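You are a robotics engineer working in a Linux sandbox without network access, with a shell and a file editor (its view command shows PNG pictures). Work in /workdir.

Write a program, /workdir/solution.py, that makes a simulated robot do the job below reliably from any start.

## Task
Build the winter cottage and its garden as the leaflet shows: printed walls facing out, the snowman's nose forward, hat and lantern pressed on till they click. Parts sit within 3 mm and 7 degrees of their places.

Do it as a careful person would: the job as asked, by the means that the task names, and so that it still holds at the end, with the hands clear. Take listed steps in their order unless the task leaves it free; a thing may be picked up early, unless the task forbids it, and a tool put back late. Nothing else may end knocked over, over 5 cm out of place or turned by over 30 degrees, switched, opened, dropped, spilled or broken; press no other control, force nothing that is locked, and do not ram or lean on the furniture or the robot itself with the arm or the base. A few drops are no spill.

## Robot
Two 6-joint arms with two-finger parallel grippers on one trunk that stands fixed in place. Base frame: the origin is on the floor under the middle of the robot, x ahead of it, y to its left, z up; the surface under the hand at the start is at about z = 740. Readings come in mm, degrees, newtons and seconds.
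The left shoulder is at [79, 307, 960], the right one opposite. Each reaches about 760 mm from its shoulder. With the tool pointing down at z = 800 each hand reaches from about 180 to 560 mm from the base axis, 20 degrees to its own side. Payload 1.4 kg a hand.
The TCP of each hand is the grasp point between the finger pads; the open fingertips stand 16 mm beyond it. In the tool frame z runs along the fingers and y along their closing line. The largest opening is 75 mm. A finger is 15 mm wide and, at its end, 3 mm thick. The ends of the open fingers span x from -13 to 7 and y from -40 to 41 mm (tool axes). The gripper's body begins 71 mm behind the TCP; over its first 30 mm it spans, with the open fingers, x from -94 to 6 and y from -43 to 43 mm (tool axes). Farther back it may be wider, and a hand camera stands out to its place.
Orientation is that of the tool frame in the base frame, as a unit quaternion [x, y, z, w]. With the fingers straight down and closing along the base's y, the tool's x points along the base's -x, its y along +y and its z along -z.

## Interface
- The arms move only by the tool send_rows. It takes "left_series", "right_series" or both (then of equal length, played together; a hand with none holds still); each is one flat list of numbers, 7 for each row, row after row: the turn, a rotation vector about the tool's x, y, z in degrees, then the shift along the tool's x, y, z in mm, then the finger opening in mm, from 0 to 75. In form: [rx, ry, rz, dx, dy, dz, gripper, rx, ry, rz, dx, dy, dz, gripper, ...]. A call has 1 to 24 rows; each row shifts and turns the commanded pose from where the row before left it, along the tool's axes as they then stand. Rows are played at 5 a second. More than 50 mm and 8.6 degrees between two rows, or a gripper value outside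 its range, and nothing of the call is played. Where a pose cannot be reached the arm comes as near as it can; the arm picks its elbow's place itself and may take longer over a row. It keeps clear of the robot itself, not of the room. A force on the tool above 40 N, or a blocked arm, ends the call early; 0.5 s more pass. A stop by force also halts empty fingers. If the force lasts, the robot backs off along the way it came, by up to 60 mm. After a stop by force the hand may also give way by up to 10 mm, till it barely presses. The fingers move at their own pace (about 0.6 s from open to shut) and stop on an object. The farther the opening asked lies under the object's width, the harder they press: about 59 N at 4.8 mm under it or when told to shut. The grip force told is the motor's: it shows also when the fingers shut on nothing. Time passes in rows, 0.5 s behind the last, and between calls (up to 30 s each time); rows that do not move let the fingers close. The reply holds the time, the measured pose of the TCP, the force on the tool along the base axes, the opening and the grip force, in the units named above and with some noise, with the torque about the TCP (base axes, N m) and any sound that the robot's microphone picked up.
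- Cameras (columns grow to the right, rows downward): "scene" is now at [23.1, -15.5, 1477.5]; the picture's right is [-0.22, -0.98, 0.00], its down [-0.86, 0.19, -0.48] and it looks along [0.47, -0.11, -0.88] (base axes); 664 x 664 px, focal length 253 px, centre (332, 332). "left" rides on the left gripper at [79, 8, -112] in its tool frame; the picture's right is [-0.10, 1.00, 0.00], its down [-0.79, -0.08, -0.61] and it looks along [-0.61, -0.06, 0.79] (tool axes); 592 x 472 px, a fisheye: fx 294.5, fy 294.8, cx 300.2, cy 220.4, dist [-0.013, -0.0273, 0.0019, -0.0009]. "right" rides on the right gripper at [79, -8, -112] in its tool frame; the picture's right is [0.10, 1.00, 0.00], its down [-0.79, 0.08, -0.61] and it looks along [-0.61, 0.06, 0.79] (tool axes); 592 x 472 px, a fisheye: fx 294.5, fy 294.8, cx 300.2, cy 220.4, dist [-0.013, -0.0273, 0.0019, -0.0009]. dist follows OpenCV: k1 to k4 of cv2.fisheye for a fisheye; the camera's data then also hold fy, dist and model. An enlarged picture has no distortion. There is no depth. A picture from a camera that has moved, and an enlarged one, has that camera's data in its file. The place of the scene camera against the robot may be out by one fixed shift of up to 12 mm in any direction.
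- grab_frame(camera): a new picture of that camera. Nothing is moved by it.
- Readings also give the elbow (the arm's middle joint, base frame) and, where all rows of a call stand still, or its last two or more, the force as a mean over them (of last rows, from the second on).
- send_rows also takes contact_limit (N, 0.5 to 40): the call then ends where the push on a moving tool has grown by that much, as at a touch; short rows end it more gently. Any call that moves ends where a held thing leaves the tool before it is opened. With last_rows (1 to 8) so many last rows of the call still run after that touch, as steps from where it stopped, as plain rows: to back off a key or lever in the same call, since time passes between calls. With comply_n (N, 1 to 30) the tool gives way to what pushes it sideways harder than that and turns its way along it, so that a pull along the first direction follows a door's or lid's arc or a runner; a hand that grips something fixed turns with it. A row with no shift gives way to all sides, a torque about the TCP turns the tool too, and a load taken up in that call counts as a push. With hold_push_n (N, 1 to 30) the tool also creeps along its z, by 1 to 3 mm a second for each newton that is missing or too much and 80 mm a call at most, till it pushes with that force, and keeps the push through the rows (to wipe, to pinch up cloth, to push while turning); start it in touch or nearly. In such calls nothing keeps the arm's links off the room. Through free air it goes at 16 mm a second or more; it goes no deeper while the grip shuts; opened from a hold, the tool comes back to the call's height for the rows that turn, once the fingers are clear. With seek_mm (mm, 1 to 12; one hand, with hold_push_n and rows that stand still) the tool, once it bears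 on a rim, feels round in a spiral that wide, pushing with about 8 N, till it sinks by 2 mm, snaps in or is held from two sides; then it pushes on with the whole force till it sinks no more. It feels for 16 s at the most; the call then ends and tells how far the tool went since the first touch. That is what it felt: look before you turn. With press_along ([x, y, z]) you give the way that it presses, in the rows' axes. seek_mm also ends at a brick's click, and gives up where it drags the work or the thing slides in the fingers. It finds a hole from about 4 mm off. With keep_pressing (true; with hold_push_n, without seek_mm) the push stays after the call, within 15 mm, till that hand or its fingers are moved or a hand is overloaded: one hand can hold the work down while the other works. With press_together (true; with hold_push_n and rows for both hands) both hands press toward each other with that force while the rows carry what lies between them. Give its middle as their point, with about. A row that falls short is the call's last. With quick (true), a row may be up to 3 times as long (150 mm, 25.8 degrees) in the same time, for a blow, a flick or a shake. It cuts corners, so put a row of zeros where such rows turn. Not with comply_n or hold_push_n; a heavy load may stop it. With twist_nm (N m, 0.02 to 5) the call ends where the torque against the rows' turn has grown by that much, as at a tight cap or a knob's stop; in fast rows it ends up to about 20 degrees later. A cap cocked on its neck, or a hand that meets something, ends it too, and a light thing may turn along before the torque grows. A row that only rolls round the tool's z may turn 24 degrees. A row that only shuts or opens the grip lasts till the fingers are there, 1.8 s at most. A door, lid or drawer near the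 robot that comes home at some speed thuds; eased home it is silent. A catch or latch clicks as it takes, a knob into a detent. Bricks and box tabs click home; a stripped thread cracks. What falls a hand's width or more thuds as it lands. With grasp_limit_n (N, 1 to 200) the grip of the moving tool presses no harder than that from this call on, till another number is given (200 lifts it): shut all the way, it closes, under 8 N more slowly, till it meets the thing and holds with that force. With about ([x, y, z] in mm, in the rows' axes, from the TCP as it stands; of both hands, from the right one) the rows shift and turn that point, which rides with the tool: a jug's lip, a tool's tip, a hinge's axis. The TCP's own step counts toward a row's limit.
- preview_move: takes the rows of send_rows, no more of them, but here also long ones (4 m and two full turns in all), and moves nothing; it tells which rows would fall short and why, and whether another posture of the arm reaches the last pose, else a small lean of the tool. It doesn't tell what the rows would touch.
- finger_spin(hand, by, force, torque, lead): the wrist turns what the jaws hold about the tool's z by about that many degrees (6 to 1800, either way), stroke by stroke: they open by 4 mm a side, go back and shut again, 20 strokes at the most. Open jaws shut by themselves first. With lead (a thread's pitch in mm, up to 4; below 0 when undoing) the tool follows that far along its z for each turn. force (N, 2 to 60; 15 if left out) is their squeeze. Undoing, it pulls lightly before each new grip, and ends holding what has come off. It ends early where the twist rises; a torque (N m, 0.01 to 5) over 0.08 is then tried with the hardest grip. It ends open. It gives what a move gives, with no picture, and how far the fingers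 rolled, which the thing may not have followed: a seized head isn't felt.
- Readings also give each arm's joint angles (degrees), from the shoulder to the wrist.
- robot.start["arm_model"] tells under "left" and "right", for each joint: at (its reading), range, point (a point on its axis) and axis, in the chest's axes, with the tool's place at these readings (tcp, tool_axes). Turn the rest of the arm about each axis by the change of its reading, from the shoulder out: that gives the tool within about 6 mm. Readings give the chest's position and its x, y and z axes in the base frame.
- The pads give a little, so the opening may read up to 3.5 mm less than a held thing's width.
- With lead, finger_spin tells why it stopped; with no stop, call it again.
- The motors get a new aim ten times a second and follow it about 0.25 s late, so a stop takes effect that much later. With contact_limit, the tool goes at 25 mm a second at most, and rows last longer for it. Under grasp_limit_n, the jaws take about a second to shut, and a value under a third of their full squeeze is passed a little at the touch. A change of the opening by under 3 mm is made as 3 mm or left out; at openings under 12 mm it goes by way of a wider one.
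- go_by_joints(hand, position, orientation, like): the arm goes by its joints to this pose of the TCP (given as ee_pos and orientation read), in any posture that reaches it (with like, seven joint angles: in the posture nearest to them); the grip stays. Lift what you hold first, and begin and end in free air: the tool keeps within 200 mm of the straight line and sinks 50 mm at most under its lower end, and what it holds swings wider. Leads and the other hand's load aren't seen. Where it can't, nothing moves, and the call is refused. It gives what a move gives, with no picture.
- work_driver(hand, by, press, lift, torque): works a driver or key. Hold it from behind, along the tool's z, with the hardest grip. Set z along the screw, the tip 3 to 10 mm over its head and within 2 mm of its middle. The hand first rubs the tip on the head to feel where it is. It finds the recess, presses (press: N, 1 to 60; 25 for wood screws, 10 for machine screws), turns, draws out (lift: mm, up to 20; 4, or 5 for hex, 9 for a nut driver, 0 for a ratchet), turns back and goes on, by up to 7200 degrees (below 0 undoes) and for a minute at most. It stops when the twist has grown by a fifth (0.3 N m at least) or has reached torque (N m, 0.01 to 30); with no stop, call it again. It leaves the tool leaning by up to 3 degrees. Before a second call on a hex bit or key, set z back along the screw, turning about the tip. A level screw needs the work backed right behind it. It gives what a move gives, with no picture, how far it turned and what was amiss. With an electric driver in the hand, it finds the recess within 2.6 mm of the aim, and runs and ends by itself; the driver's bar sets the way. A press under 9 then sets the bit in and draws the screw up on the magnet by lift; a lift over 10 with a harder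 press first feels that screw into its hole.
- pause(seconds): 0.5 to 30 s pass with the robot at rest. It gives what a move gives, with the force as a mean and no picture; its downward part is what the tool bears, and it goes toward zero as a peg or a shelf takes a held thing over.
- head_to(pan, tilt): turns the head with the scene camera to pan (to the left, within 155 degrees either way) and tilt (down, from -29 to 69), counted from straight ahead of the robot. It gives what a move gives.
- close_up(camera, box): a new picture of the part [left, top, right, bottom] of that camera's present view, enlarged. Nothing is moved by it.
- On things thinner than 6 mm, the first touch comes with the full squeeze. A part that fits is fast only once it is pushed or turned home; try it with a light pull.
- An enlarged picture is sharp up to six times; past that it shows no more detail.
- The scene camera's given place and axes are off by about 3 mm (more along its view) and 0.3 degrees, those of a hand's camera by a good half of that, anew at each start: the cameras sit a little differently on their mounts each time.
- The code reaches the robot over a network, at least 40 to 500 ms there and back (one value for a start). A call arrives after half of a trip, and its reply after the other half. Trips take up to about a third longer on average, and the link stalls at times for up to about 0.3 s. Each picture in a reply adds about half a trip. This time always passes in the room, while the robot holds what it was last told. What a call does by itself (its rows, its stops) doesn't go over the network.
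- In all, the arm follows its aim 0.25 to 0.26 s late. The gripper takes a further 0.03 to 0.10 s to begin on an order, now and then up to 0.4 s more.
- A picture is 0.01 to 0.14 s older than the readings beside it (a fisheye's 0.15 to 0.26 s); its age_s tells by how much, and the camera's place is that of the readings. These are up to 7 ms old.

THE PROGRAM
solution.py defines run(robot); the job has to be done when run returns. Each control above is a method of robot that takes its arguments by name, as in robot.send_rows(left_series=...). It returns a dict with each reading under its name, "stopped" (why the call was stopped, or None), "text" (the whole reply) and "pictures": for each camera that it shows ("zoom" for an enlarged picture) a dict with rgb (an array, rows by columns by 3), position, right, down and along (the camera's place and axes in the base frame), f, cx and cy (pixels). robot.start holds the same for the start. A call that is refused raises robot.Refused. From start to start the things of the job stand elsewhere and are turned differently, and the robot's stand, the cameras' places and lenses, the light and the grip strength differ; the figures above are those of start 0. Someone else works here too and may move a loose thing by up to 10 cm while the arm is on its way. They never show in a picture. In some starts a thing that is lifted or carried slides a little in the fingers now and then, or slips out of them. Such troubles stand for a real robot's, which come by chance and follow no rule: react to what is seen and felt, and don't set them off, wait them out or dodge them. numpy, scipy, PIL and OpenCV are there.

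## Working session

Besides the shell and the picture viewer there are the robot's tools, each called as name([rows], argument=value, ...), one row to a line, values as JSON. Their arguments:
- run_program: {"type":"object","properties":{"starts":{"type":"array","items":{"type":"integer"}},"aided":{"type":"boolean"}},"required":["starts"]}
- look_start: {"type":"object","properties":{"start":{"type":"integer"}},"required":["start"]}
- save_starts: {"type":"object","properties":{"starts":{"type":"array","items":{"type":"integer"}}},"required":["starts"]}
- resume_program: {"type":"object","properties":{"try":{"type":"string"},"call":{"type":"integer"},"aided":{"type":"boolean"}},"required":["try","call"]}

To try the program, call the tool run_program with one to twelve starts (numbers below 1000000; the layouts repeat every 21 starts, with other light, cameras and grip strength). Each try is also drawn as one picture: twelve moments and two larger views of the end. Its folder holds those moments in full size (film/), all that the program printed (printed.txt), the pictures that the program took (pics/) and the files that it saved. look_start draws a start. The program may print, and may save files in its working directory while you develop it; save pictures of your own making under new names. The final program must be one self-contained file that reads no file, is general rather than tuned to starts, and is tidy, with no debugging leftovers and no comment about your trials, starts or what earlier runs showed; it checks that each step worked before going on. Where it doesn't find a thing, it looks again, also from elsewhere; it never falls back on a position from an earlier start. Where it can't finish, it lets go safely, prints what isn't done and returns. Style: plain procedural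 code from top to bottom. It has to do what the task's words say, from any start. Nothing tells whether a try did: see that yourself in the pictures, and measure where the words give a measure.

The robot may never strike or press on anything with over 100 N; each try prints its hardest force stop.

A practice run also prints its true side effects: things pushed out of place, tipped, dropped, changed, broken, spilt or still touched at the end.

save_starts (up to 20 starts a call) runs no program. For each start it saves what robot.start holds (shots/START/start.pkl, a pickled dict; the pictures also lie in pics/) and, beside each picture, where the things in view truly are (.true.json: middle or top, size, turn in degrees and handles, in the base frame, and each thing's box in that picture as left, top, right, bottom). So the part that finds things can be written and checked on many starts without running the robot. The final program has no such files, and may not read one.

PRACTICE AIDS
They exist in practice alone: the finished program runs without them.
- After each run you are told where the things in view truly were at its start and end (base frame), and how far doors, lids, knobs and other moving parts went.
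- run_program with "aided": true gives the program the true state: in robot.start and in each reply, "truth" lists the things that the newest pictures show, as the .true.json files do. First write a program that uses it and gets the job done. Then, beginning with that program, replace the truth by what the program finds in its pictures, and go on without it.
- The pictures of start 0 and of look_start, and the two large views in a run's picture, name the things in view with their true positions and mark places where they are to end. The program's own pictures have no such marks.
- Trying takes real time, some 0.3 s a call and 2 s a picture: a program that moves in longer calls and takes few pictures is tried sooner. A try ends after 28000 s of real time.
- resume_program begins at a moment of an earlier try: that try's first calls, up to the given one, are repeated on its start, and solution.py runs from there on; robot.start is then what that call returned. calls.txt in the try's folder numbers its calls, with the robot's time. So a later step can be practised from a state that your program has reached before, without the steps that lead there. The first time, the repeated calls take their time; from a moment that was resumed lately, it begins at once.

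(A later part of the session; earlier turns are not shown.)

run_program(starts=[13,9,15,19,11,17,16,8], aided=true)

```text
start 13: the program crashed; ended at 41 s after 21 calls; force stops 0; side effects: none; picture: runs/012_start13/film.png
truly, at the start (base frame, mm): snowy garden base middle [470.0, -60.0, 749.0], turned -90.0 degrees; door gable middle [518.0, 258.0, 800.0], turned -90.0 degrees; window gable middle [558.0, 258.0, 800.0], turned -90.0 degrees; side wall middle [438.0, 258.0, 780.0], turned -90.0 degrees; side wall middle [478.0, 258.0, 780.0], turned -90.0 degrees; picket fence middle [438.0, 154.0, 767.0], turned -90.0 degrees; picket fence middle [478.0, 154.0, 767.0], turned -90.0 degrees; picket fence middle [518.0, 154.0, 767.0], turned -90.0 degrees; picket fence middle [558.0, 154.0, 767.0], turned -90.0 degrees; cottage roof middle [301.0, 184.0, 778.0], turned -18.0 degrees; battery tea light middle [330.0, 13.0, 758.0], turned -85.0 degrees; green paper tree middle [594.0, -191.0, 788.0], turned 3.0 degrees; teal paper tree middle [693.0, -326.0, 779.0], turned 136.0 degrees; gold paper tree middle [320.0, -208.0, 770.0], turned 3.0 degrees; snowman body middle [712.0, -447.0, 772.0], turned -165.0 degrees; snowman head middle [358.0, -353.0, 749.0], turned 156.0 degrees
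truly, at the end (base frame, mm): snowy garden base middle [470.0, -60.0, 749.0], turned -90.0 degrees; door gable middle [518.0, 258.0, 800.0], turned -90.0 degrees; window gable middle [558.0, 258.0, 800.0], turned -90.0 degrees; side wall middle [438.0, 258.0, 780.0], turned -90.0 degrees; side wall middle [478.0, 258.0, 780.0], turned -90.0 degrees; picket fence middle [438.0, 154.0, 767.0], turned -90.0 degrees; picket fence middle [478.0, 154.0, 767.0], turned -90.0 degrees; picket fence middle [518.0, 154.0, 767.0], turned -90.0 degrees; picket fence middle [558.0, 154.0, 767.0], turned -90.0 degrees; cottage roof middle [301.0, 184.0, 778.0], turned -18.0 degrees; battery tea light middle [330.0, 13.0, 758.0], turned -85.0 degrees; green paper tree middle [594.0, -191.0, 788.0], turned 3.0 degrees; teal paper tree middle [693.0, -326.0, 779.0], turned 136.0 degrees; gold paper tree middle [320.0, -208.0, 770.0], turned 3.0 degrees; snowman body middle [712.0, -447.0, 772.0], turned -165.0 degrees; snowman head middle [358.0, -353.0, 749.0], turned 156.0 degrees
[14 24s] fit base               share 0.92 n 556 surprise 1.1 d [  0.3 -13.4  -1.9] [-1.   2.1  0.6]
[16 28s] fit base               share 0.97 n 498 surprise 0.9 d [1.7 0.7 3.9] [ 0.1 -0.3 -0.1]
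[18 33s] fit base               share 0.97 n 480 surprise 1.8 d [ 4.7  7.9 -2.2] [0.4 0.2 0.5]
Traceback (most recent call last):
  File "solution.py", line 1964, in run
    calibrate(cell, arm)
    ~~~~~~~~~^^^^^^^^^^^
  File "solution.py", line 1560, in calibrate
    if sight_board(cell, arm, [view], "base", base) and "wood" not in arm:
       ~~~~~~~~~~~^^^^^^^^^^^^^^^^^^^^^^^^^^^^^^^^^
  File "solution.py", line 1437, in sight_board
    found = fit(views, marks, board["T"], pivot, 2 * before)
  File "solution.py", line 447, in fit
    twist = coarse_search(views, edges, cov)
  File "solution.py", line 386, in coarse_search
    root = np.linalg.cholesky(cov + 1e-12 * np.eye(6))
numpy.linalg.LinAlgError: Matrix is not positive definite

start 9: the program crashed; ended at 38 s after 19 calls; force stops 0; side effects: none; picture: runs/012_start9/film.png
truly, at the start (base frame, mm): snowy garden base middle [490.0, -67.0, 749.0], turned -89.0 degrees; door gable middle [517.0, 263.0, 800.0], turned -87.0 degrees; window gable middle [557.0, 265.0, 800.0], turned -87.0 degrees; side wall middle [437.0, 258.0, 780.0], turned -87.0 degrees; side wall middle [477.0, 260.0, 780.0], turned -87.0 degrees; picket fence middle [443.0, 154.0, 767.0], turned -87.0 degrees; picket fence middle [483.0, 157.0, 767.0], turned -87.0 degrees; picket fence middle [523.0, 159.0, 767.0], turned -87.0 degrees; picket fence middle [563.0, 161.0, 767.0], turned -87.0 degrees; cottage roof middle [312.0, 247.0, 778.0], turned 22.0 degrees; battery tea light middle [313.0, 55.0, 758.0], turned 103.0 degrees; green paper tree middle [347.0, -266.0, 788.0], turned 134.0 degrees; teal paper tree middle [342.0, -185.0, 779.0], turned -93.0 degrees; gold paper tree middle [604.0,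 -296.0, 770.0], turned -110.0 degrees; snowman body middle [679.0, -373.0, 772.0], turned -16.0 degrees; snowman head middle [318.0, -42.0, 749.0], turned -162.0 degrees
truly, at the end (base frame, mm): snowy garden base middle [490.0, -67.0, 749.0], turned -89.0 degrees; door gable middle [517.0, 263.0, 800.0], turned -87.0 degrees; window gable middle [557.0, 265.0, 800.0], turned -87.0 degrees; side wall middle [437.0, 258.0, 780.0], turned -87.0 degrees; side wall middle [477.0, 260.0, 780.0], turned -87.0 degrees; picket fence middle [443.0, 154.0, 767.0], turned -87.0 degrees; picket fence middle [483.0, 157.0, 767.0], turned -87.0 degrees; picket fence middle [523.0, 159.0, 767.0], turned -87.0 degrees; picket fence middle [563.0, 161.0, 767.0], turned -87.0 degrees; cottage roof middle [312.0, 247.0, 778.0], turned 22.0 degrees; battery tea light middle [313.0, 55.0, 758.0], turned 103.0 degrees; green paper tree middle [347.0, -266.0, 788.0], turned 134.0 degrees; teal paper tree middle [342.0, -185.0, 779.0], turned -93.0 degrees; gold paper tree middle [604.0, -296.0, 770.0], turned -110.0 degrees; snowman body middle [679.0, -373.0, 772.0], turned -16.0 degrees; snowman head middle [318.0, -42.0, 749.0], turned -162.0 degrees
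[14 25s] fit base               share 0.79 n 536 surprise 1.0 d [ -1.4 -11.9   9.8] [-0.8 -2.9 -1.6]
[16 30s] fit base               share 0.83 n 483 surprise 0.6 d [ 1.3 -1.7  1.8] [-0.5 -0.   0.2]
Traceback (most recent call last):
  File "solution.py", line 1964, in run
    calibrate(cell, arm)
    ~~~~~~~~~^^^^^^^^^^^
  File "solution.py", line 1560, in calibrate
    if sight_board(cell, arm, [view], "base", base) and "wood" not in arm:
       ~~~~~~~~~~~^^^^^^^^^^^^^^^^^^^^^^^^^^^^^^^^^
  File "solution.py", line 1437, in sight_board
    found = fit(views, marks, board["T"], pivot, 2 * before)
  File "solution.py", line 447, in fit
    twist = coarse_search(views, edges, cov)
  File "solution.py", line 386, in coarse_search
    root = np.linalg.cholesky(cov + 1e-12 * np.eye(6))
numpy.linalg.LinAlgError: Matrix is not positive definite

start 15: the program crashed; ended at 38 s after 19 calls; force stops 0; side effects: none; picture: runs/012_start15/film.png
truly, at the start (base frame, mm): snowy garden base middle [489.0, -45.0, 749.0], turned -92.0 degrees; door gable middle [511.0, 255.0, 800.0], turned -88.0 degrees; window gable middle [551.0, 256.0, 800.0], turned -88.0 degrees; side wall middle [431.0, 253.0, 780.0], turned -88.0 degrees; side wall middle [471.0, 254.0, 780.0], turned -88.0 degrees; picket fence middle [434.0, 149.0, 767.0], turned -88.0 degrees; picket fence middle [474.0, 150.0, 767.0], turned -88.0 degrees; picket fence middle [514.0, 151.0, 767.0], turned -88.0 degrees; picket fence middle [554.0, 152.0, 767.0], turned -88.0 degrees; cottage roof middle [332.0, 194.0, 778.0], turned -66.0 degrees; battery tea light middle [296.0, -11.0, 758.0], turned 107.0 degrees; green paper tree middle [346.0, -323.0, 788.0], turned 42.0 degrees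; teal paper tree middle [360.0, -245.0, 779.0], turned -71.0 degrees; gold paper tree middle [563.0, -472.0, 770.0], turned 128.0 degrees; snowman body middle [675.0, -349.0, 772.0], turned 51.0 degrees; snowman head middle [267.0, 49.0, 749.0], turned 136.0 degrees
truly, at the end (base frame, mm): snowy garden base middle [489.0, -45.0, 749.0], turned -92.0 degrees; door gable middle [511.0, 255.0, 800.0], turned -88.0 degrees; window gable middle [551.0, 256.0, 800.0], turned -88.0 degrees; side wall middle [431.0, 253.0, 780.0], turned -88.0 degrees; side wall middle [471.0, 254.0, 780.0], turned -88.0 degrees; picket fence middle [434.0, 149.0, 767.0], turned -88.0 degrees; picket fence middle [474.0, 150.0, 767.0], turned -88.0 degrees; picket fence middle [514.0, 151.0, 767.0], turned -88.0 degrees; picket fence middle [554.0, 152.0, 767.0], turned -88.0 degrees; cottage roof middle [332.0, 194.0, 778.0], turned -66.0 degrees; battery tea light middle [296.0, -11.0, 758.0], turned 107.0 degrees; green paper tree middle [346.0, -323.0, 788.0], turned 42.0 degrees; teal paper tree middle [360.0, -245.0, 779.0], turned -71.0 degrees; gold paper tree middle [563.0, -472.0, 770.0], turned 128.0 degrees; snowman body middle [675.0, -349.0, 772.0], turned 51.0 degrees; snowman head middle [267.0, 49.0, 749.0], turned 136.0 degrees
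[14 25s] fit base               share 0.94 n 524 surprise 2.5 d [  3.2 -13.2  22. ] [-1.7 -4.6  2.7]
[16 31s] fit base               share 0.93 n 516 surprise 1.3 d [-6.1 -6.4 -6.2] [-1.  -0.2  0.1]
Traceback (most recent call last):
  File "solution.py", line 1964, in run
    calibrate(cell, arm)
    ~~~~~~~~~^^^^^^^^^^^
  File "solution.py", line 1560, in calibrate
    if sight_board(cell, arm, [view], "base", base) and "wood" not in arm:
       ~~~~~~~~~~~^^^^^^^^^^^^^^^^^^^^^^^^^^^^^^^^^
  File "solution.py", line 1437, in sight_board
    found = fit(views, marks, board["T"], pivot, 2 * before)
  File "solution.py", line 447, in fit
    twist = coarse_search(views, edges, cov)
  File "solution.py", line 386, in coarse_search
    root = np.linalg.cholesky(cov + 1e-12 * np.eye(6))
numpy.linalg.LinAlgError: Matrix is not positive definite

start 19: the program crashed; ended at 40 s after 16 calls; force stops 0; side effects: none; picture: runs/012_start19/film.png
truly, at the start (base frame, mm): snowy garden base middle [418.0, -12.0, 749.0], turned -89.0 degrees; door gable middle [485.0, 322.0, 800.0], turned -92.0 degrees; window gable middle [525.0, 320.0, 800.0], turned -92.0 degrees; side wall middle [405.0, 325.0, 780.0], turned -92.0 degrees; side wall middle [445.0, 323.0, 780.0], turned -92.0 degrees; picket fence middle [401.0, 221.0, 767.0], turned -92.0 degrees; picket fence middle [441.0, 219.0, 767.0], turned -92.0 degrees; picket fence middle [481.0, 218.0, 767.0], turned -92.0 degrees; picket fence middle [521.0, 216.0, 767.0], turned -92.0 degrees; cottage roof middle [288.0, 293.0, 778.0], turned 122.0 degrees; battery tea light middle [269.0, 99.0, 758.0], turned 117.0 degrees; green paper tree middle [237.0, -231.0, 788.0], turned 170.0 degrees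; teal paper tree middle [612.0, -196.0, 779.0], turned 80.0 degrees; gold paper tree middle [217.0, -119.0, 770.0], turned 28.0 degrees; snowman body middle [630.0, -318.0, 772.0], turned 118.0 degrees; snowman head middle [217.0, 46.0, 749.0], turned 2.0 degrees
truly, at the end (base frame, mm): snowy garden base middle [418.0, -12.0, 749.0], turned -89.0 degrees; door gable middle [485.0, 322.0, 800.0], turned -92.0 degrees; window gable middle [525.0, 320.0, 800.0], turned -92.0 degrees; side wall middle [405.0, 325.0, 780.0], turned -92.0 degrees; side wall middle [445.0, 323.0, 780.0], turned -92.0 degrees; picket fence middle [401.0, 221.0, 767.0], turned -92.0 degrees; picket fence middle [441.0, 219.0, 767.0], turned -92.0 degrees; picket fence middle [481.0, 218.0, 767.0], turned -92.0 degrees; picket fence middle [521.0, 216.0, 767.0], turned -92.0 degrees; cottage roof middle [288.0, 293.0, 778.0], turned 122.0 degrees; battery tea light middle [269.0, 99.0, 758.0], turned 117.0 degrees; green paper tree middle [237.0, -231.0, 788.0], turned 170.0 degrees; teal paper tree middle [612.0, -196.0, 779.0], turned 80.0 degrees; gold paper tree middle [217.0, -119.0, 770.0], turned 28.0 degrees; snowman body middle [630.0, -318.0, 772.0], turned 118.0 degrees; snowman head middle [217.0, 46.0, 749.0], turned 2.0 degrees
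[14 34s] fit base               share 0.97 n 530 surprise 1.3 d [-11.7  17.3  -9.1] [0.2 4.2 0.6]
Traceback (most recent call last):
  File "solution.py", line 1964, in run
    calibrate(cell, arm)
    ~~~~~~~~~^^^^^^^^^^^
  File "solution.py", line 1560, in calibrate
    if sight_board(cell, arm, [view], "base", base) and "wood" not in arm:
       ~~~~~~~~~~~^^^^^^^^^^^^^^^^^^^^^^^^^^^^^^^^^
  File "solution.py", line 1437, in sight_board
    found = fit(views, marks, board["T"], pivot, 2 * before)
  File "solution.py", line 447, in fit
    twist = coarse_search(views, edges, cov)
  File "solution.py", line 386, in coarse_search
    root = np.linalg.cholesky(cov + 1e-12 * np.eye(6))
numpy.linalg.LinAlgError: Matrix is not positive definite

start 11: the program crashed; ended at 37 s after 18 calls; force stops 0; side effects: none; picture: runs/012_start11/film.png
truly, at the start (base frame, mm): snowy garden base middle [499.0, -114.0, 749.0], turned -85.0 degrees; door gable middle [541.0, 226.0, 800.0], turned -89.0 degrees; window gable middle [581.0, 226.0, 800.0], turned -89.0 degrees; side wall middle [461.0, 225.0, 780.0], turned -89.0 degrees; side wall middle [501.0, 225.0, 780.0], turned -89.0 degrees; picket fence middle [462.0, 121.0, 767.0], turned -89.0 degrees; picket fence middle [502.0, 121.0, 767.0], turned -89.0 degrees; picket fence middle [542.0, 122.0, 767.0], turned -89.0 degrees; picket fence middle [582.0, 122.0, 767.0], turned -89.0 degrees; cottage roof middle [357.0, 184.0, 778.0], turned -54.0 degrees; battery tea light middle [356.0, -203.0, 758.0], turned -56.0 degrees; green paper tree middle [603.0, -487.0, 788.0], turned 81.0 degrees; teal paper tree middle [261.0, -239.0, 779.0], turned 88.0 degrees; gold paper tree middle [492.0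, -512.0, 770.0], turned 159.0 degrees; snowman body middle [623.0, -321.0, 772.0], turned 96.0 degrees; snowman head middle [362.0, -365.0, 749.0], turned 28.0 degrees
truly, at the end (base frame, mm): snowy garden base middle [499.0, -114.0, 749.0], turned -85.0 degrees; door gable middle [541.0, 226.0, 800.0], turned -89.0 degrees; window gable middle [581.0, 226.0, 800.0], turned -89.0 degrees; side wall middle [461.0, 225.0, 780.0], turned -89.0 degrees; side wall middle [501.0, 225.0, 780.0], turned -89.0 degrees; picket fence middle [462.0, 121.0, 767.0], turned -89.0 degrees; picket fence middle [502.0, 121.0, 767.0], turned -89.0 degrees; picket fence middle [542.0, 122.0, 767.0], turned -89.0 degrees; picket fence middle [582.0, 122.0, 767.0], turned -89.0 degrees; cottage roof middle [357.0, 184.0, 778.0], turned -54.0 degrees; battery tea light middle [356.0, -203.0, 758.0], turned -56.0 degrees; green paper tree middle [603.0, -487.0, 788.0], turned 81.0 degrees; teal paper tree middle [261.0, -239.0, 779.0], turned 88.0 degrees; gold paper tree middle [492.0, -512.0, 770.0], turned 159.0 degrees; snowman body middle [623.0, -321.0, 772.0], turned 96.0 degrees; snowman head middle [362.0, -365.0, 749.0], turned 28.0 degrees
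[14 26s] fit base               share 0.92 n 448 surprise 0.8 d [12.3  3.   0.6] [-0.8  1.3  1.6]
[16 30s] fit base               share 0.97 n 576 surprise 1.5 d [-3.3 -3.4  6.6] [-0.9 -1.  -0.2]
Traceback (most recent call last):
  File "solution.py", line 1964, in run
    calibrate(cell, arm)
    ~~~~~~~~~^^^^^^^^^^^
  File "solution.py", line 1560, in calibrate
    if sight_board(cell, arm, [view], "base", base) and "wood" not in arm:
       ~~~~~~~~~~~^^^^^^^^^^^^^^^^^^^^^^^^^^^^^^^^^
  File "solution.py", line 1437, in sight_board
    found = fit(views, marks, board["T"], pivot, 2 * before)
  File "solution.py", line 447, in fit
    twist = coarse_search(views, edges, cov)
  File "solution.py", line 386, in coarse_search
    root = np.linalg.cholesky(cov + 1e-12 * np.eye(6))
numpy.linalg.LinAlgError: Matrix is not positive definite

start 17: the program crashed; ended at 110 s after 41 calls; force stops 0; side effects: none; picture: runs/012_start17/film.png
truly, at the start (base frame, mm): snowy garden base middle [497.0, -57.0, 749.0], turned -94.0 degrees; door gable middle [546.0, 263.0, 800.0], turned -94.0 degrees; window gable middle [585.0, 260.0, 800.0], turned -94.0 degrees; side wall middle [466.0, 269.0, 780.0], turned -94.0 degrees; side wall middle [506.0, 266.0, 780.0], turned -94.0 degrees; picket fence middle [458.0, 165.0, 767.0], turned -94.0 degrees; picket fence middle [498.0, 162.0, 767.0], turned -94.0 degrees; picket fence middle [538.0, 159.0, 767.0], turned -94.0 degrees; picket fence middle [578.0, 156.0, 767.0], turned -94.0 degrees; cottage roof middle [333.0, 142.0, 778.0], turned -87.0 degrees; battery tea light middle [312.0, 244.0, 758.0], turned 131.0 degrees; green paper tree middle [635.0, -456.0, 788.0], turned 63.0 degrees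; teal paper tree middle [683.0, -304.0, 779.0], turned 13.0 degrees; gold paper tree middle [367.0, -413.0, 770.0], turned -18.0 degrees; snowman body middle [352.0, -191.0, 772.0], turned -147.0 degrees; snowman head middle [303.0, -84.0, 749.0], turned -112.0 degrees
truly, at the end (base frame, mm): snowy garden base middle [497.0, -57.0, 749.0], turned -94.0 degrees; door gable middle [546.0, 263.0, 800.0], turned -94.0 degrees; window gable middle [585.0, 260.0, 800.0], turned -94.0 degrees; side wall middle [466.0, 269.0, 780.0], turned -94.0 degrees; side wall middle [506.0, 266.0, 780.0], turned -94.0 degrees; picket fence middle [458.0, 165.0, 767.0], turned -94.0 degrees; picket fence middle [498.0, 162.0, 767.0], turned -94.0 degrees; picket fence middle [538.0, 159.0, 767.0], turned -94.0 degrees; picket fence middle [578.0, 156.0, 767.0], turned -94.0 degrees; cottage roof middle [333.0, 142.0, 778.0], turned -87.0 degrees; battery tea light middle [312.0, 244.0, 758.0], turned 131.0 degrees; green paper tree middle [635.0, -456.0, 788.0], turned 63.0 degrees; teal paper tree middle [683.0, -304.0, 779.0], turned 13.0 degrees; gold paper tree middle [367.0, -413.0, 770.0], turned -18.0 degrees; snowman body middle [352.0, -191.0, 772.0], turned -147.0 degrees; snowman head middle [303.0, -84.0, 749.0], turned -112.0 degrees
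] fit base               share 0.95 n 534 surprise 0.4 d [-9.2  0.9 -2.3] [-0.3  1.2  0.7]
[28 72s] fit base               share 0.96 n 506 surprise 1.7 d [-3.3  5.4  2.9] [0.5 0.1 0.2]
[31 80s] fit base               share 0.91 n 571 surprise 1.2 d [-0.2 -4.1 -1.1] [ 0.1  0.5 -0.4]
[33 85s] fit base               share 0.96 n 523 surprise 0.8 d [0.8 2.2 0.8] [ 0.2 -0.1  0. ]
[36 96s] fit base               share 0.97 n 445 surprise 0.9 d [ 0.1  1.9 -0. ] [ 0.  -0.   0.1]
[36 96s] [ 0.73 -2.17 -3.02 -0.   -0.01  0.   -2.96  1.74  1.64 -0.    0.   -0.  ] [-0.17 -0.53  0.33 -1.02  0.06  0.65  0.26  0.11  0.57  0.05  0.16 -0.02 -0.12  0.19 -0.2 ]
[38 103s] CHECKPOINT snowman body cpu 10
[38 103s] plan snowman body right goal 0.4 [ 20.  26. 123.  21.  90.  -0.]
[40 108s] near snowman body 0.66 [-3.  3.  0.]
Traceback (most recent call last):
  File "solution.py", line 1970, in run
    ok = install(cell, name, on, place)
  File "solution.py", line 1834, in install
    if take(cell, name, arm, move["tool"]):
       ~~~~^^^^^^^^^^^^^^^^^^^^^^^^^^^^^^^
  File "solution.py", line 1597, in take
    if not sight_part(cell, arm, name):
           ~~~~~~~~~~^^^^^^^^^^^^^^^^^
  File "solution.py", line 1483, in sight_part
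    found = sight_thing(cell, arm, hand_view(cell, arm, around(form, T, 8)), name, T, doubt)
  File "solution.py", line 1460, in sight_thing
    found = fit_shape([view], form, T, doubt, screens)
  File "solution.py", line 765, in fit_shape
    return fit(views, lambda view, now: visible_marks(form, now, view["T"][:3, 3], screens), T,
  File "solution.py", line 447, in fit
    twist = coarse_search(views, edges, cov)
  File "solution.py", line 386, in coarse_search
    root = np.linalg.cholesky(cov + 1e-12 * np.eye(6))
numpy.linalg.LinAlgError: Matrix is not positive definite

start 16: the program crashed; ended at 42 s after 21 calls; force stops 0; side effects: none; picture: runs/012_start16/film.png
truly, at the start (base frame, mm): snowy garden base middle [438.0, 4.0, 749.0], turned -91.0 degrees; door gable middle [522.0, 303.0, 800.0], turned -91.0 degrees; window gable middle [562.0, 302.0, 800.0], turned -91.0 degrees; side wall middle [442.0, 305.0, 780.0], turned -91.0 degrees; side wall middle [482.0, 304.0, 780.0], turned -91.0 degrees; picket fence middle [440.0, 201.0, 767.0], turned -91.0 degrees; picket fence middle [480.0, 200.0, 767.0], turned -91.0 degrees; picket fence middle [520.0, 199.0, 767.0], turned -91.0 degrees; picket fence middle [560.0, 198.0, 767.0], turned -91.0 degrees; cottage roof middle [323.0, 234.0, 778.0], turned -118.0 degrees; battery tea light middle [285.0, -152.0, 758.0], turned -152.0 degrees; green paper tree middle [271.0, -224.0, 788.0], turned -51.0 degrees; teal paper tree middle [550.0, -265.0, 784.0], turned -90.0 degrees; gold paper tree middle [665.0, -260.0, 770.0], turned -63.0 degrees; snowman body middle [331.0, -225.0, 772.0], turned -135.0 degrees; snowman head middle [343.0, -317.0, 749.0], turned 57.0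 degrees
truly, at the end (base frame, mm): snowy garden base middle [438.0, 4.0, 749.0], turned -91.0 degrees; door gable middle [522.0, 303.0, 800.0], turned -91.0 degrees; window gable middle [562.0, 302.0, 800.0], turned -91.0 degrees; side wall middle [442.0, 305.0, 780.0], turned -91.0 degrees; side wall middle [482.0, 304.0, 780.0], turned -91.0 degrees; picket fence middle [440.0, 201.0, 767.0], turned -91.0 degrees; picket fence middle [480.0, 200.0, 767.0], turned -91.0 degrees; picket fence middle [520.0, 199.0, 767.0], turned -91.0 degrees; picket fence middle [560.0, 198.0, 767.0], turned -91.0 degrees; cottage roof middle [323.0, 234.0, 778.0], turned -118.0 degrees; battery tea light middle [285.0, -152.0, 758.0], turned -152.0 degrees; green paper tree middle [271.0, -224.0, 788.0], turned -51.0 degrees; teal paper tree middle [550.0, -265.0, 784.0], turned -90.0 degrees; gold paper tree middle [665.0, -260.0, 770.0], turned -63.0 degrees; snowman body middle [331.0, -225.0, 772.0], turned -135.0 degrees; snowman head middle [343.0, -317.0, 749.0], turned 57.0 degrees
[14 26s] fit base               share 0.98 n 546 surprise 1.0 d [ -8.8 -15.7   8.3] [-2.4 -0.3 -0.2]
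[16 30s] fit base               share 0.98 n 498 surprise 0.8 d [ 2.1 -2.6  1.9] [-0.1  0.3 -0.1]
[19 38s] fit base               share 0.95 n 549 surprise 1.6 d [-2.4  7.8 -3.8] [0.2 0.2 0.1]
Traceback (most recent call last):
  File "solution.py", line 1964, in run
    calibrate(cell, arm)
    ~~~~~~~~~^^^^^^^^^^^
  File "solution.py", line 1560, in calibrate
    if sight_board(cell, arm, [view], "base", base) and "wood" not in arm:
       ~~~~~~~~~~~^^^^^^^^^^^^^^^^^^^^^^^^^^^^^^^^^
  File "solution.py", line 1437, in sight_board
    found = fit(views, marks, board["T"], pivot, 2 * before)
  File "solution.py", line 447, in fit
    twist = coarse_search(views, edges, cov)
  File "solution.py", line 386, in coarse_search
    root = np.linalg.cholesky(cov + 1e-12 * np.eye(6))
numpy.linalg.LinAlgError: Matrix is not positive definite

start 8: the program crashed; ended at 30 s after 18 calls; force stops 0; side effects: none; picture: runs/012_start8/film.png
truly, at the start (base frame, mm): snowy garden base middle [453.0, -69.0, 749.0], turned -98.0 degrees; door gable middle [502.0, 267.0, 800.0], turned -92.0 degrees; window gable middle [542.0, 265.0, 800.0], turned -92.0 degrees; side wall middle [422.0, 269.0, 780.0], turned -92.0 degrees; side wall middle [462.0, 268.0, 780.0], turned -92.0 degrees; picket fence middle [419.0, 165.0, 767.0], turned -92.0 degrees; picket fence middle [459.0, 164.0, 767.0], turned -92.0 degrees; picket fence middle [499.0, 163.0, 767.0], turned -92.0 degrees; picket fence middle [539.0, 161.0, 767.0], turned -92.0 degrees; cottage roof middle [269.0, 182.0, 778.0], turned -98.0 degrees; battery tea light middle [280.0, -51.0, 758.0], turned 91.0 degrees; green paper tree middle [500.0, -257.0, 793.0], turned -91.0 degrees; teal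 paper tree middle [280.0, -379.0, 779.0], turned 113.0 degrees; gold paper tree middle [604.0, -338.0, 770.0], turned -33.0 degrees; snowman body middle [561.0, -467.0, 772.0], turned -115.0 degrees; snowman head middle [241.0, -258.0, 749.0], turned -7.0 degrees
truly, at the end (base frame, mm): snowy garden base middle [453.0, -69.0, 749.0], turned -98.0 degrees; door gable middle [502.0, 267.0, 800.0], turned -92.0 degrees; window gable middle [542.0, 265.0, 800.0], turned -92.0 degrees; side wall middle [422.0, 269.0, 780.0], turned -92.0 degrees; side wall middle [462.0, 268.0, 780.0], turned -92.0 degrees; picket fence middle [419.0, 165.0, 767.0], turned -92.0 degrees; picket fence middle [459.0, 164.0, 767.0], turned -92.0 degrees; picket fence middle [499.0, 163.0, 767.0], turned -92.0 degrees; picket fence middle [539.0, 161.0, 767.0], turned -92.0 degrees; cottage roof middle [269.0, 182.0, 778.0], turned -98.0 degrees; battery tea light middle [280.0, -51.0, 758.0], turned 91.0 degrees; green paper tree middle [500.0, -257.0, 793.0], turned -91.0 degrees; teal paper tree middle [280.0, -379.0, 779.0], turned 113.0 degrees; gold paper tree middle [604.0, -338.0, 770.0], turned -33.0 degrees; snowman body middle [561.0, -467.0, 772.0], turned -115.0 degrees; snowman head middle [241.0, -258.0, 749.0], turned -7.0 degrees
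[14 23s] fit base               share 0.97 n 543 surprise 0.6 d [ 1.7 -5.7  4.3] [ 0.1 -1.8 -0.5]
[16 26s] fit base               share 0.98 n 504 surprise 0.3 d [ 0.5 -0.1  1.1] [-0.  -0.2  0.1]
Traceback (most recent call last):
  File "solution.py", line 1964, in run
    calibrate(cell, arm)
    ~~~~~~~~~^^^^^^^^^^^
  File "solution.py", line 1560, in calibrate
    if sight_board(cell, arm, [view], "base", base) and "wood" not in arm:
       ~~~~~~~~~~~^^^^^^^^^^^^^^^^^^^^^^^^^^^^^^^^^
  File "solution.py", line 1437, in sight_board
    found = fit(views, marks, board["T"], pivot, 2 * before)
  File "solution.py", line 447, in fit
    twist = coarse_search(views, edges, cov)
  File "solution.py", line 386, in coarse_search
    root = np.linalg.cholesky(cov + 1e-12 * np.eye(6))
numpy.linalg.LinAlgError: Matrix is not positive definite
```

```bash
cd /workdir/runs; for d in 012_*; do echo $d $(grep -E "RESULT|Error" $d/printed.txt | sed 's/\[[0-9]* //; s/RESULT//' | tr '\n' ';'); done
```

```text
012_start11 raise LinAlgError("Matrix is not positive definite");numpy.linalg.LinAlgError: Matrix is not positive definite;
012_start13 raise LinAlgError("Matrix is not positive definite");numpy.linalg.LinAlgError: Matrix is not positive definite;
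012_start15 raise LinAlgError("Matrix is not positive definite");numpy.linalg.LinAlgError: Matrix is not positive definite;
012_start16 raise LinAlgError("Matrix is not positive definite");numpy.linalg.LinAlgError: Matrix is not positive definite;
012_start17 raise LinAlgError("Matrix is not positive definite");numpy.linalg.LinAlgError: Matrix is not positive definite;
012_start19 raise LinAlgError("Matrix is not positive definite");numpy.linalg.LinAlgError: Matrix is not positive definite;
012_start8 raise LinAlgError("Matrix is not positive definite");numpy.linalg.LinAlgError: Matrix is not positive definite;
012_start9 raise LinAlgError("Matrix is not positive definite");numpy.linalg.LinAlgError: Matrix is not positive definite;
```

```bash
cd /workdir/dev; wc -l *.py; cat arm.py
```

```text
   296 act.py
   219 arm.py
    50 base_exp.py
    10 build.py
    91 dev.py
    38 e1.py
    15 e2.py
    26 e3.py
    48 e4.py
    51 e5.py
    42 e6.py
    36 e7.py
    25 e8.py
   118 find.py
   175 geo.py
     8 head.py
   112 kin.py
    52 lib.py
   194 look.py
    20 ortho.py
   126 plan.py
    95 room.py
   174 shapes.py
    14 sheet.py
   148 survey.py
   193 vis.py
  2376 total


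# ---------------------------------------------------------------- where a hand truly is

STIFFNESS = np.array([80, 80, 80, 10, 10, 10.0])  # N m per radian
FRICTION = [[0.22, 0.75, 0.4, 0.4, 0.45, 0.42], [-0.22, -0.95, -0.55, -0.55, -0.45, -0.42]]  # degrees, each way
MIDDLE = np.array([450.0, 0, 760])
ERRORS = np.hstack([  # how far each unknown of an arm may be off: its stand, its camera's seat, then those of slack()
    [10] * 3, [0.007] * 3, [1.5] * 3, [0.004] * 3, [0.12] * 6, [2.0] * 6, [0.4] * 4, [0.15] * 2, [0.15] * 3])
PASSING = slice(12, 18)


def new_arm(start, hand):
    q = best_joints(start, hand)
    return {"hand": hand, "q": q, "aim": q, "way": np.zeros(6), "lag": np.array(FRICTION), "opening": 75.0,
            "width": start[hand + "_width"], "holds": None, "errors": 0 * ERRORS, "doubt": np.diag(ERRORS ** 2),
            "seat": inv(forward(hand, q)) @ make_view(start["pictures"][hand])["T"],
            "lens": make_view(start["pictures"][hand])}


def slack(hand, q, way):
    """How the links stand off their motors per unit of: passing errors, offsets, sag, and play under load and motion."""
    points, axes, T = arm_frames(hand, q)
    lever = -np.cross(axes, apply(T, (-30, 0, -90)) - points)[:, 2]
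    E = np.eye(6)
    return np.hstack([E, E, (E * lever / (300, 300, 300, 100, 100, 100))[:, 1:5], (E * np.tanh(lever / 15))[:, 3:5],
                      (E * way)[:, [0, 4, 5]]])


def stand(arm):
    return shifted(np.eye(4), MIDDLE, arm["errors"][:6])


def link_angles(arm):
    return arm["q"] + slack(arm["hand"], arm["q"], arm["way"]) @ arm["errors"][12:]


def tool_pose(arm):
    return stand(arm) @ forward(arm["hand"], link_angles(arm))


def camera_pose(arm):
    return tool_pose(arm) @ shifted(arm["seat"], arm["seat"][:3, 3], arm["errors"][6:12])


def carried(twists, start, end):
    """Twists (columns) about one point, told about another."""
    return np.vstack([twists[:3] + np.cross(twists[3:].T, end - start).T, twists[3:]])


def camera_effects(arm, pivot):
    """The twist of the hand's camera about the pivot, per unit of each unknown."""
    points, axes, T = arm_frames(arm["hand"], link_angles(arm))
    joints = np.radians(np.vstack([np.cross(axes, pivot - points).T, axes.T]))
    return np.hstack([carried(np.eye(6), MIDDLE, pivot),
                      carried(np.kron(np.eye(2), T[:3, :3]), apply(T, arm["seat"][:3, 3]), pivot),
                      joints @ slack(arm["hand"], arm["q"], arm["way"])])


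def camera_doubt(arm, pivot):
    effects = camera_effects(arm, pivot)
    return effects @ arm["doubt"] @ effects.T


def learn_errors(arm, pivot, before, found):
    """Updates an arm's unknowns from a fit of something whose place is known; before is that fit's first covariance."""
    gain = arm["doubt"] @ camera_effects(arm, pivot).T @ np.linalg.inv(before)
    arm["errors"] = arm["errors"] - gain @ found["twist"]
    arm["doubt"] = arm["doubt"] + gain @ (found["cov"] - before) @ gain.T


def note_reply(arm, reply):
    """Takes in new readings; the passing errors fade with the way gone."""
    q = best_joints(reply, arm["hand"])
    step = q - arm["q"]
    kept = np.ones(len(ERRORS))
    kept[PASSING] = np.exp(-np.linalg.norm(step) / 60)
    arm["errors"] = kept * arm["errors"]
    arm["doubt"] = arm["doubt"] * np.outer(kept, kept) + np.diag((1 - kept ** 2) * ERRORS ** 2)
    arm["q"], arm["width"] = q, reply[arm["hand"] + "_width"]
    return step


# ---------------------------------------------------------------- moving

def sync_command(cell, arm):
    """Sets the arm's command to where the arm stands."""
    T = forward(arm["hand"], arm["q"])
    arm["aim"] = arm["q"]
    note_reply(arm, cell["robot"].go_by_joints(hand=arm["hand"], position=T[:3, 3].tolist(),
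                                               orientation=Rotation.from_matrix(T[:3, :3]).as_quat().tolist()))


def send_aims(cell, arm, aims, **options):
    """Sends the motors through these aims, a row or more for each. Returns why it was stopped, or None."""
    hand, rows = arm["hand"], []
    for aim in aims:
        for n in range(1, 60):
            poses = [forward(hand, q) for q in np.linspace(arm["aim"], aim, n + 1)]
            steps = [inv(a) @ b for a, b in zip(poses, poses[1:])]
            steps = np.array([np.hstack([np.degrees(rotvec(step[:3, :3])), step[:3, 3]]) for step in steps])
            if np.linalg.norm(steps[:, :3], axis=1).max() < 8.5 and np.linalg.norm(steps[:, 3:], axis=1).max() < 49:
                break
        rows += [step + [float(arm["opening"])] for step in steps.tolist()]
        arm["aim"] = aim
    for part in np.array_split(np.array(rows), (len(rows) + 23) // 24):
        reply = cell["robot"].send_rows(**{hand + "_series": part.ravel().tolist()}, **options)
        arm["step"], arm["text"] = note_reply(arm, reply), reply["text"]
        if reply["stopped"]:
            sync_command(cell, arm)
            return reply["stopped"]
    return None


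def play(cell, arm, links, pushes=None, **options):
    """Moves through these link angles. The aims lead by the joints' friction, and by what the pushes (N) need."""
    hand, way, at = arm["hand"], arm["way"], link_angles(arm)
    lead = np.clip(arm["aim"] - arm["q"], 0.5 * arm["lag"][1], 0.5 * arm["lag"][0])
    aims = []
    for k, q in enumerate(links):
        moves = np.abs(q - at) > 0.02
        if k == 0:
            start = np.sign(links[min(2, len(links) - 1)] - at) * (np.abs(links[min(2, len(links) - 1)] - at) > 0.05)
            aims.append(arm["q"] + np.where(start == 0, lead, 0.85 * np.where(start > 0, *arm["lag"])))
        way, at = np.where(moves, np.sign(q - at), way), np.where(moves, q, at)
        lead = np.where(moves, np.where(way > 0, *arm["lag"]), lead)
        aims.append(at - slack(hand, at, way) @ arm["errors"][12:] + lead)
        if pushes is not None:
            points, axes, T = arm_frames(hand, at)
            spot = apply(T, arm.get("touch", (0, 0, 0)))
            aims[-1] = aims[-1] + np.degrees(np.cross(axes, spot - points) @ pushes[k] / 1000 / STIFFNESS)
    if pushes is not None:
        aims = aims[1:]
    stopped = send_aims(cell, arm, np.clip(aims, JOINT_RANGE[:, 0] + 0.5, JOINT_RANGE[:, 1] - 0.5), **options)
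    arm["way"] = way
    if pushes is None and not stopped:
        trail = arm["aim"] - arm["q"]
        side = (way < 0).astype(int), np.arange(6)
        plain = (arm["step"] * way > 0.5) & (np.abs(trail - np.array(FRICTION)[side]) < 0.45)
        arm["lag"][side] += 0.2 * plain * (trail - arm["lag"][side])
    return stopped


def eased(length):
    """Shares of a way, row by row, with a soft start and a softer end; length is counted in full steps."""
    n = int(np.ceil(length)) + 3
    k = np.arange(n)
    speeds = np.minimum(np.minimum(1, 0.45 * (k + 1)), 0.09 * (n - k) ** 1.7)
    return np.cumsum(speeds) / speeds.sum()


def between(A, B, shares, pivot=(0, 0, 0)):
    """Poses on the way from A to B; the pivot, given in their own axes, goes straight."""
    start = apply(A, pivot)
    twist = np.hstack([apply(B, pivot) - start, rotvec(B[:3, :3] @ A[:3, :3].T)])
    return np.array([shifted(A, start, share * twist) for share in shares])


def follow(cell, arm, poses, pushes=None, **options):
    return play(cell, arm, inverse(arm["hand"], inv(stand(arm)) @ np.array(poses)), pushes, **options)


def glide(cell, arm, T, step=20.0):
    """Moves the tool straight to the pose T, by about so many mm a row."""
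    A = tool_pose(arm)
    length = max(np.linalg.norm(T[:3, 3] - A[:3, 3]) / step, np.degrees(np.linalg.norm(rotvec(T[:3, :3] @ A[:3, :3].T))) / 6)
    return follow(cell, arm, between(A, T, eased(length)))


def lifted(T, dz):
    return pose(None, (0, 0, dz)) @ T


def set_fingers(cell, arm, opening, **options):
    arm["opening"] = opening
    send_aims(cell, arm, [arm["aim"]], **options)
    return arm["width"]


def travel(cell, arm, T, opening=None):
    """Takes the hand, with what it holds, over everything to the pose T."""
    hand = arm["hand"]
    cloud = hand_cloud(hand, max(arm["width"], opening or 0))
    if arm["holds"]:
        thing = cell["things"][arm["holds"]]
        cloud = np.vstack([cloud, apply(thing["grip"], thing["form"]["skin"][::2, :3])])
    heights = widened(height_map(cell), 12)
    ends = [wrist_place(hand, inv(stand(arm)) @ end) for end in (tool_pose(arm), T)]
    for swing in (0, 50, 100, 150):
        places = np.linspace(*ends, 31)
        places[:, 1] += swing * np.sin(np.linspace(0, np.pi, 31)) ** 0.7
        for _ in range(2):
            poses = np.array([stand(arm) @ forward(hand, q) for q in joints_at(places)])
            points = cloud @ poses[:, :3, :3].transpose(0, 2, 1) + poses[:, None, :3, 3]
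            lift = (height_at(heights, points) - points[..., 2]).max(1) + 15
            lift = np.maximum(gaussian_filter1d(maximum_filter1d(lift, 5), 1.0), lift).clip(0)
            places[:, 2] += np.minimum(np.maximum.accumulate(lift), np.maximum.accumulate(lift[::-1])[::-1])
        if not at_trunk(points[2:-2], 0).any():
            break
    rows = []
    for leg in (np.array([ends[0], places[0]]), places, np.array([places[-1], ends[1]])):
        steps = np.abs(np.diff(leg, axis=0))
        steps = np.maximum(np.linalg.norm(steps[:, :3] * (9, 1, 1), axis=1) / (42 if len(leg) > 2 else 25),
                           np.linalg.norm(steps[:, [0, 3, 4, 5]], axis=1) / 7.5)
        gone = np.hstack([0, np.cumsum(steps)])
        if gone[-1] > 0.02:
            rows += list(np.stack([np.interp(gone[-1] * eased(gone[-1]), gone, column) for column in leg.T], 1))
    if opening is not None:
        arm["opening"] = opening
    return play(cell, arm, joints_at(np.array(rows))) if rows else None


def parking(hand):
    return pose(turn("z", 55 * SIDE[hand]) @ DOWN, (200, 500 * SIDE[hand], 1000))


def park(cell, arm):
    if np.linalg.norm(tool_pose(arm)[:3, 3] - parking(arm["hand"])[:3, 3]) > 30:
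        travel(cell, arm, parking(arm["hand"]))
```

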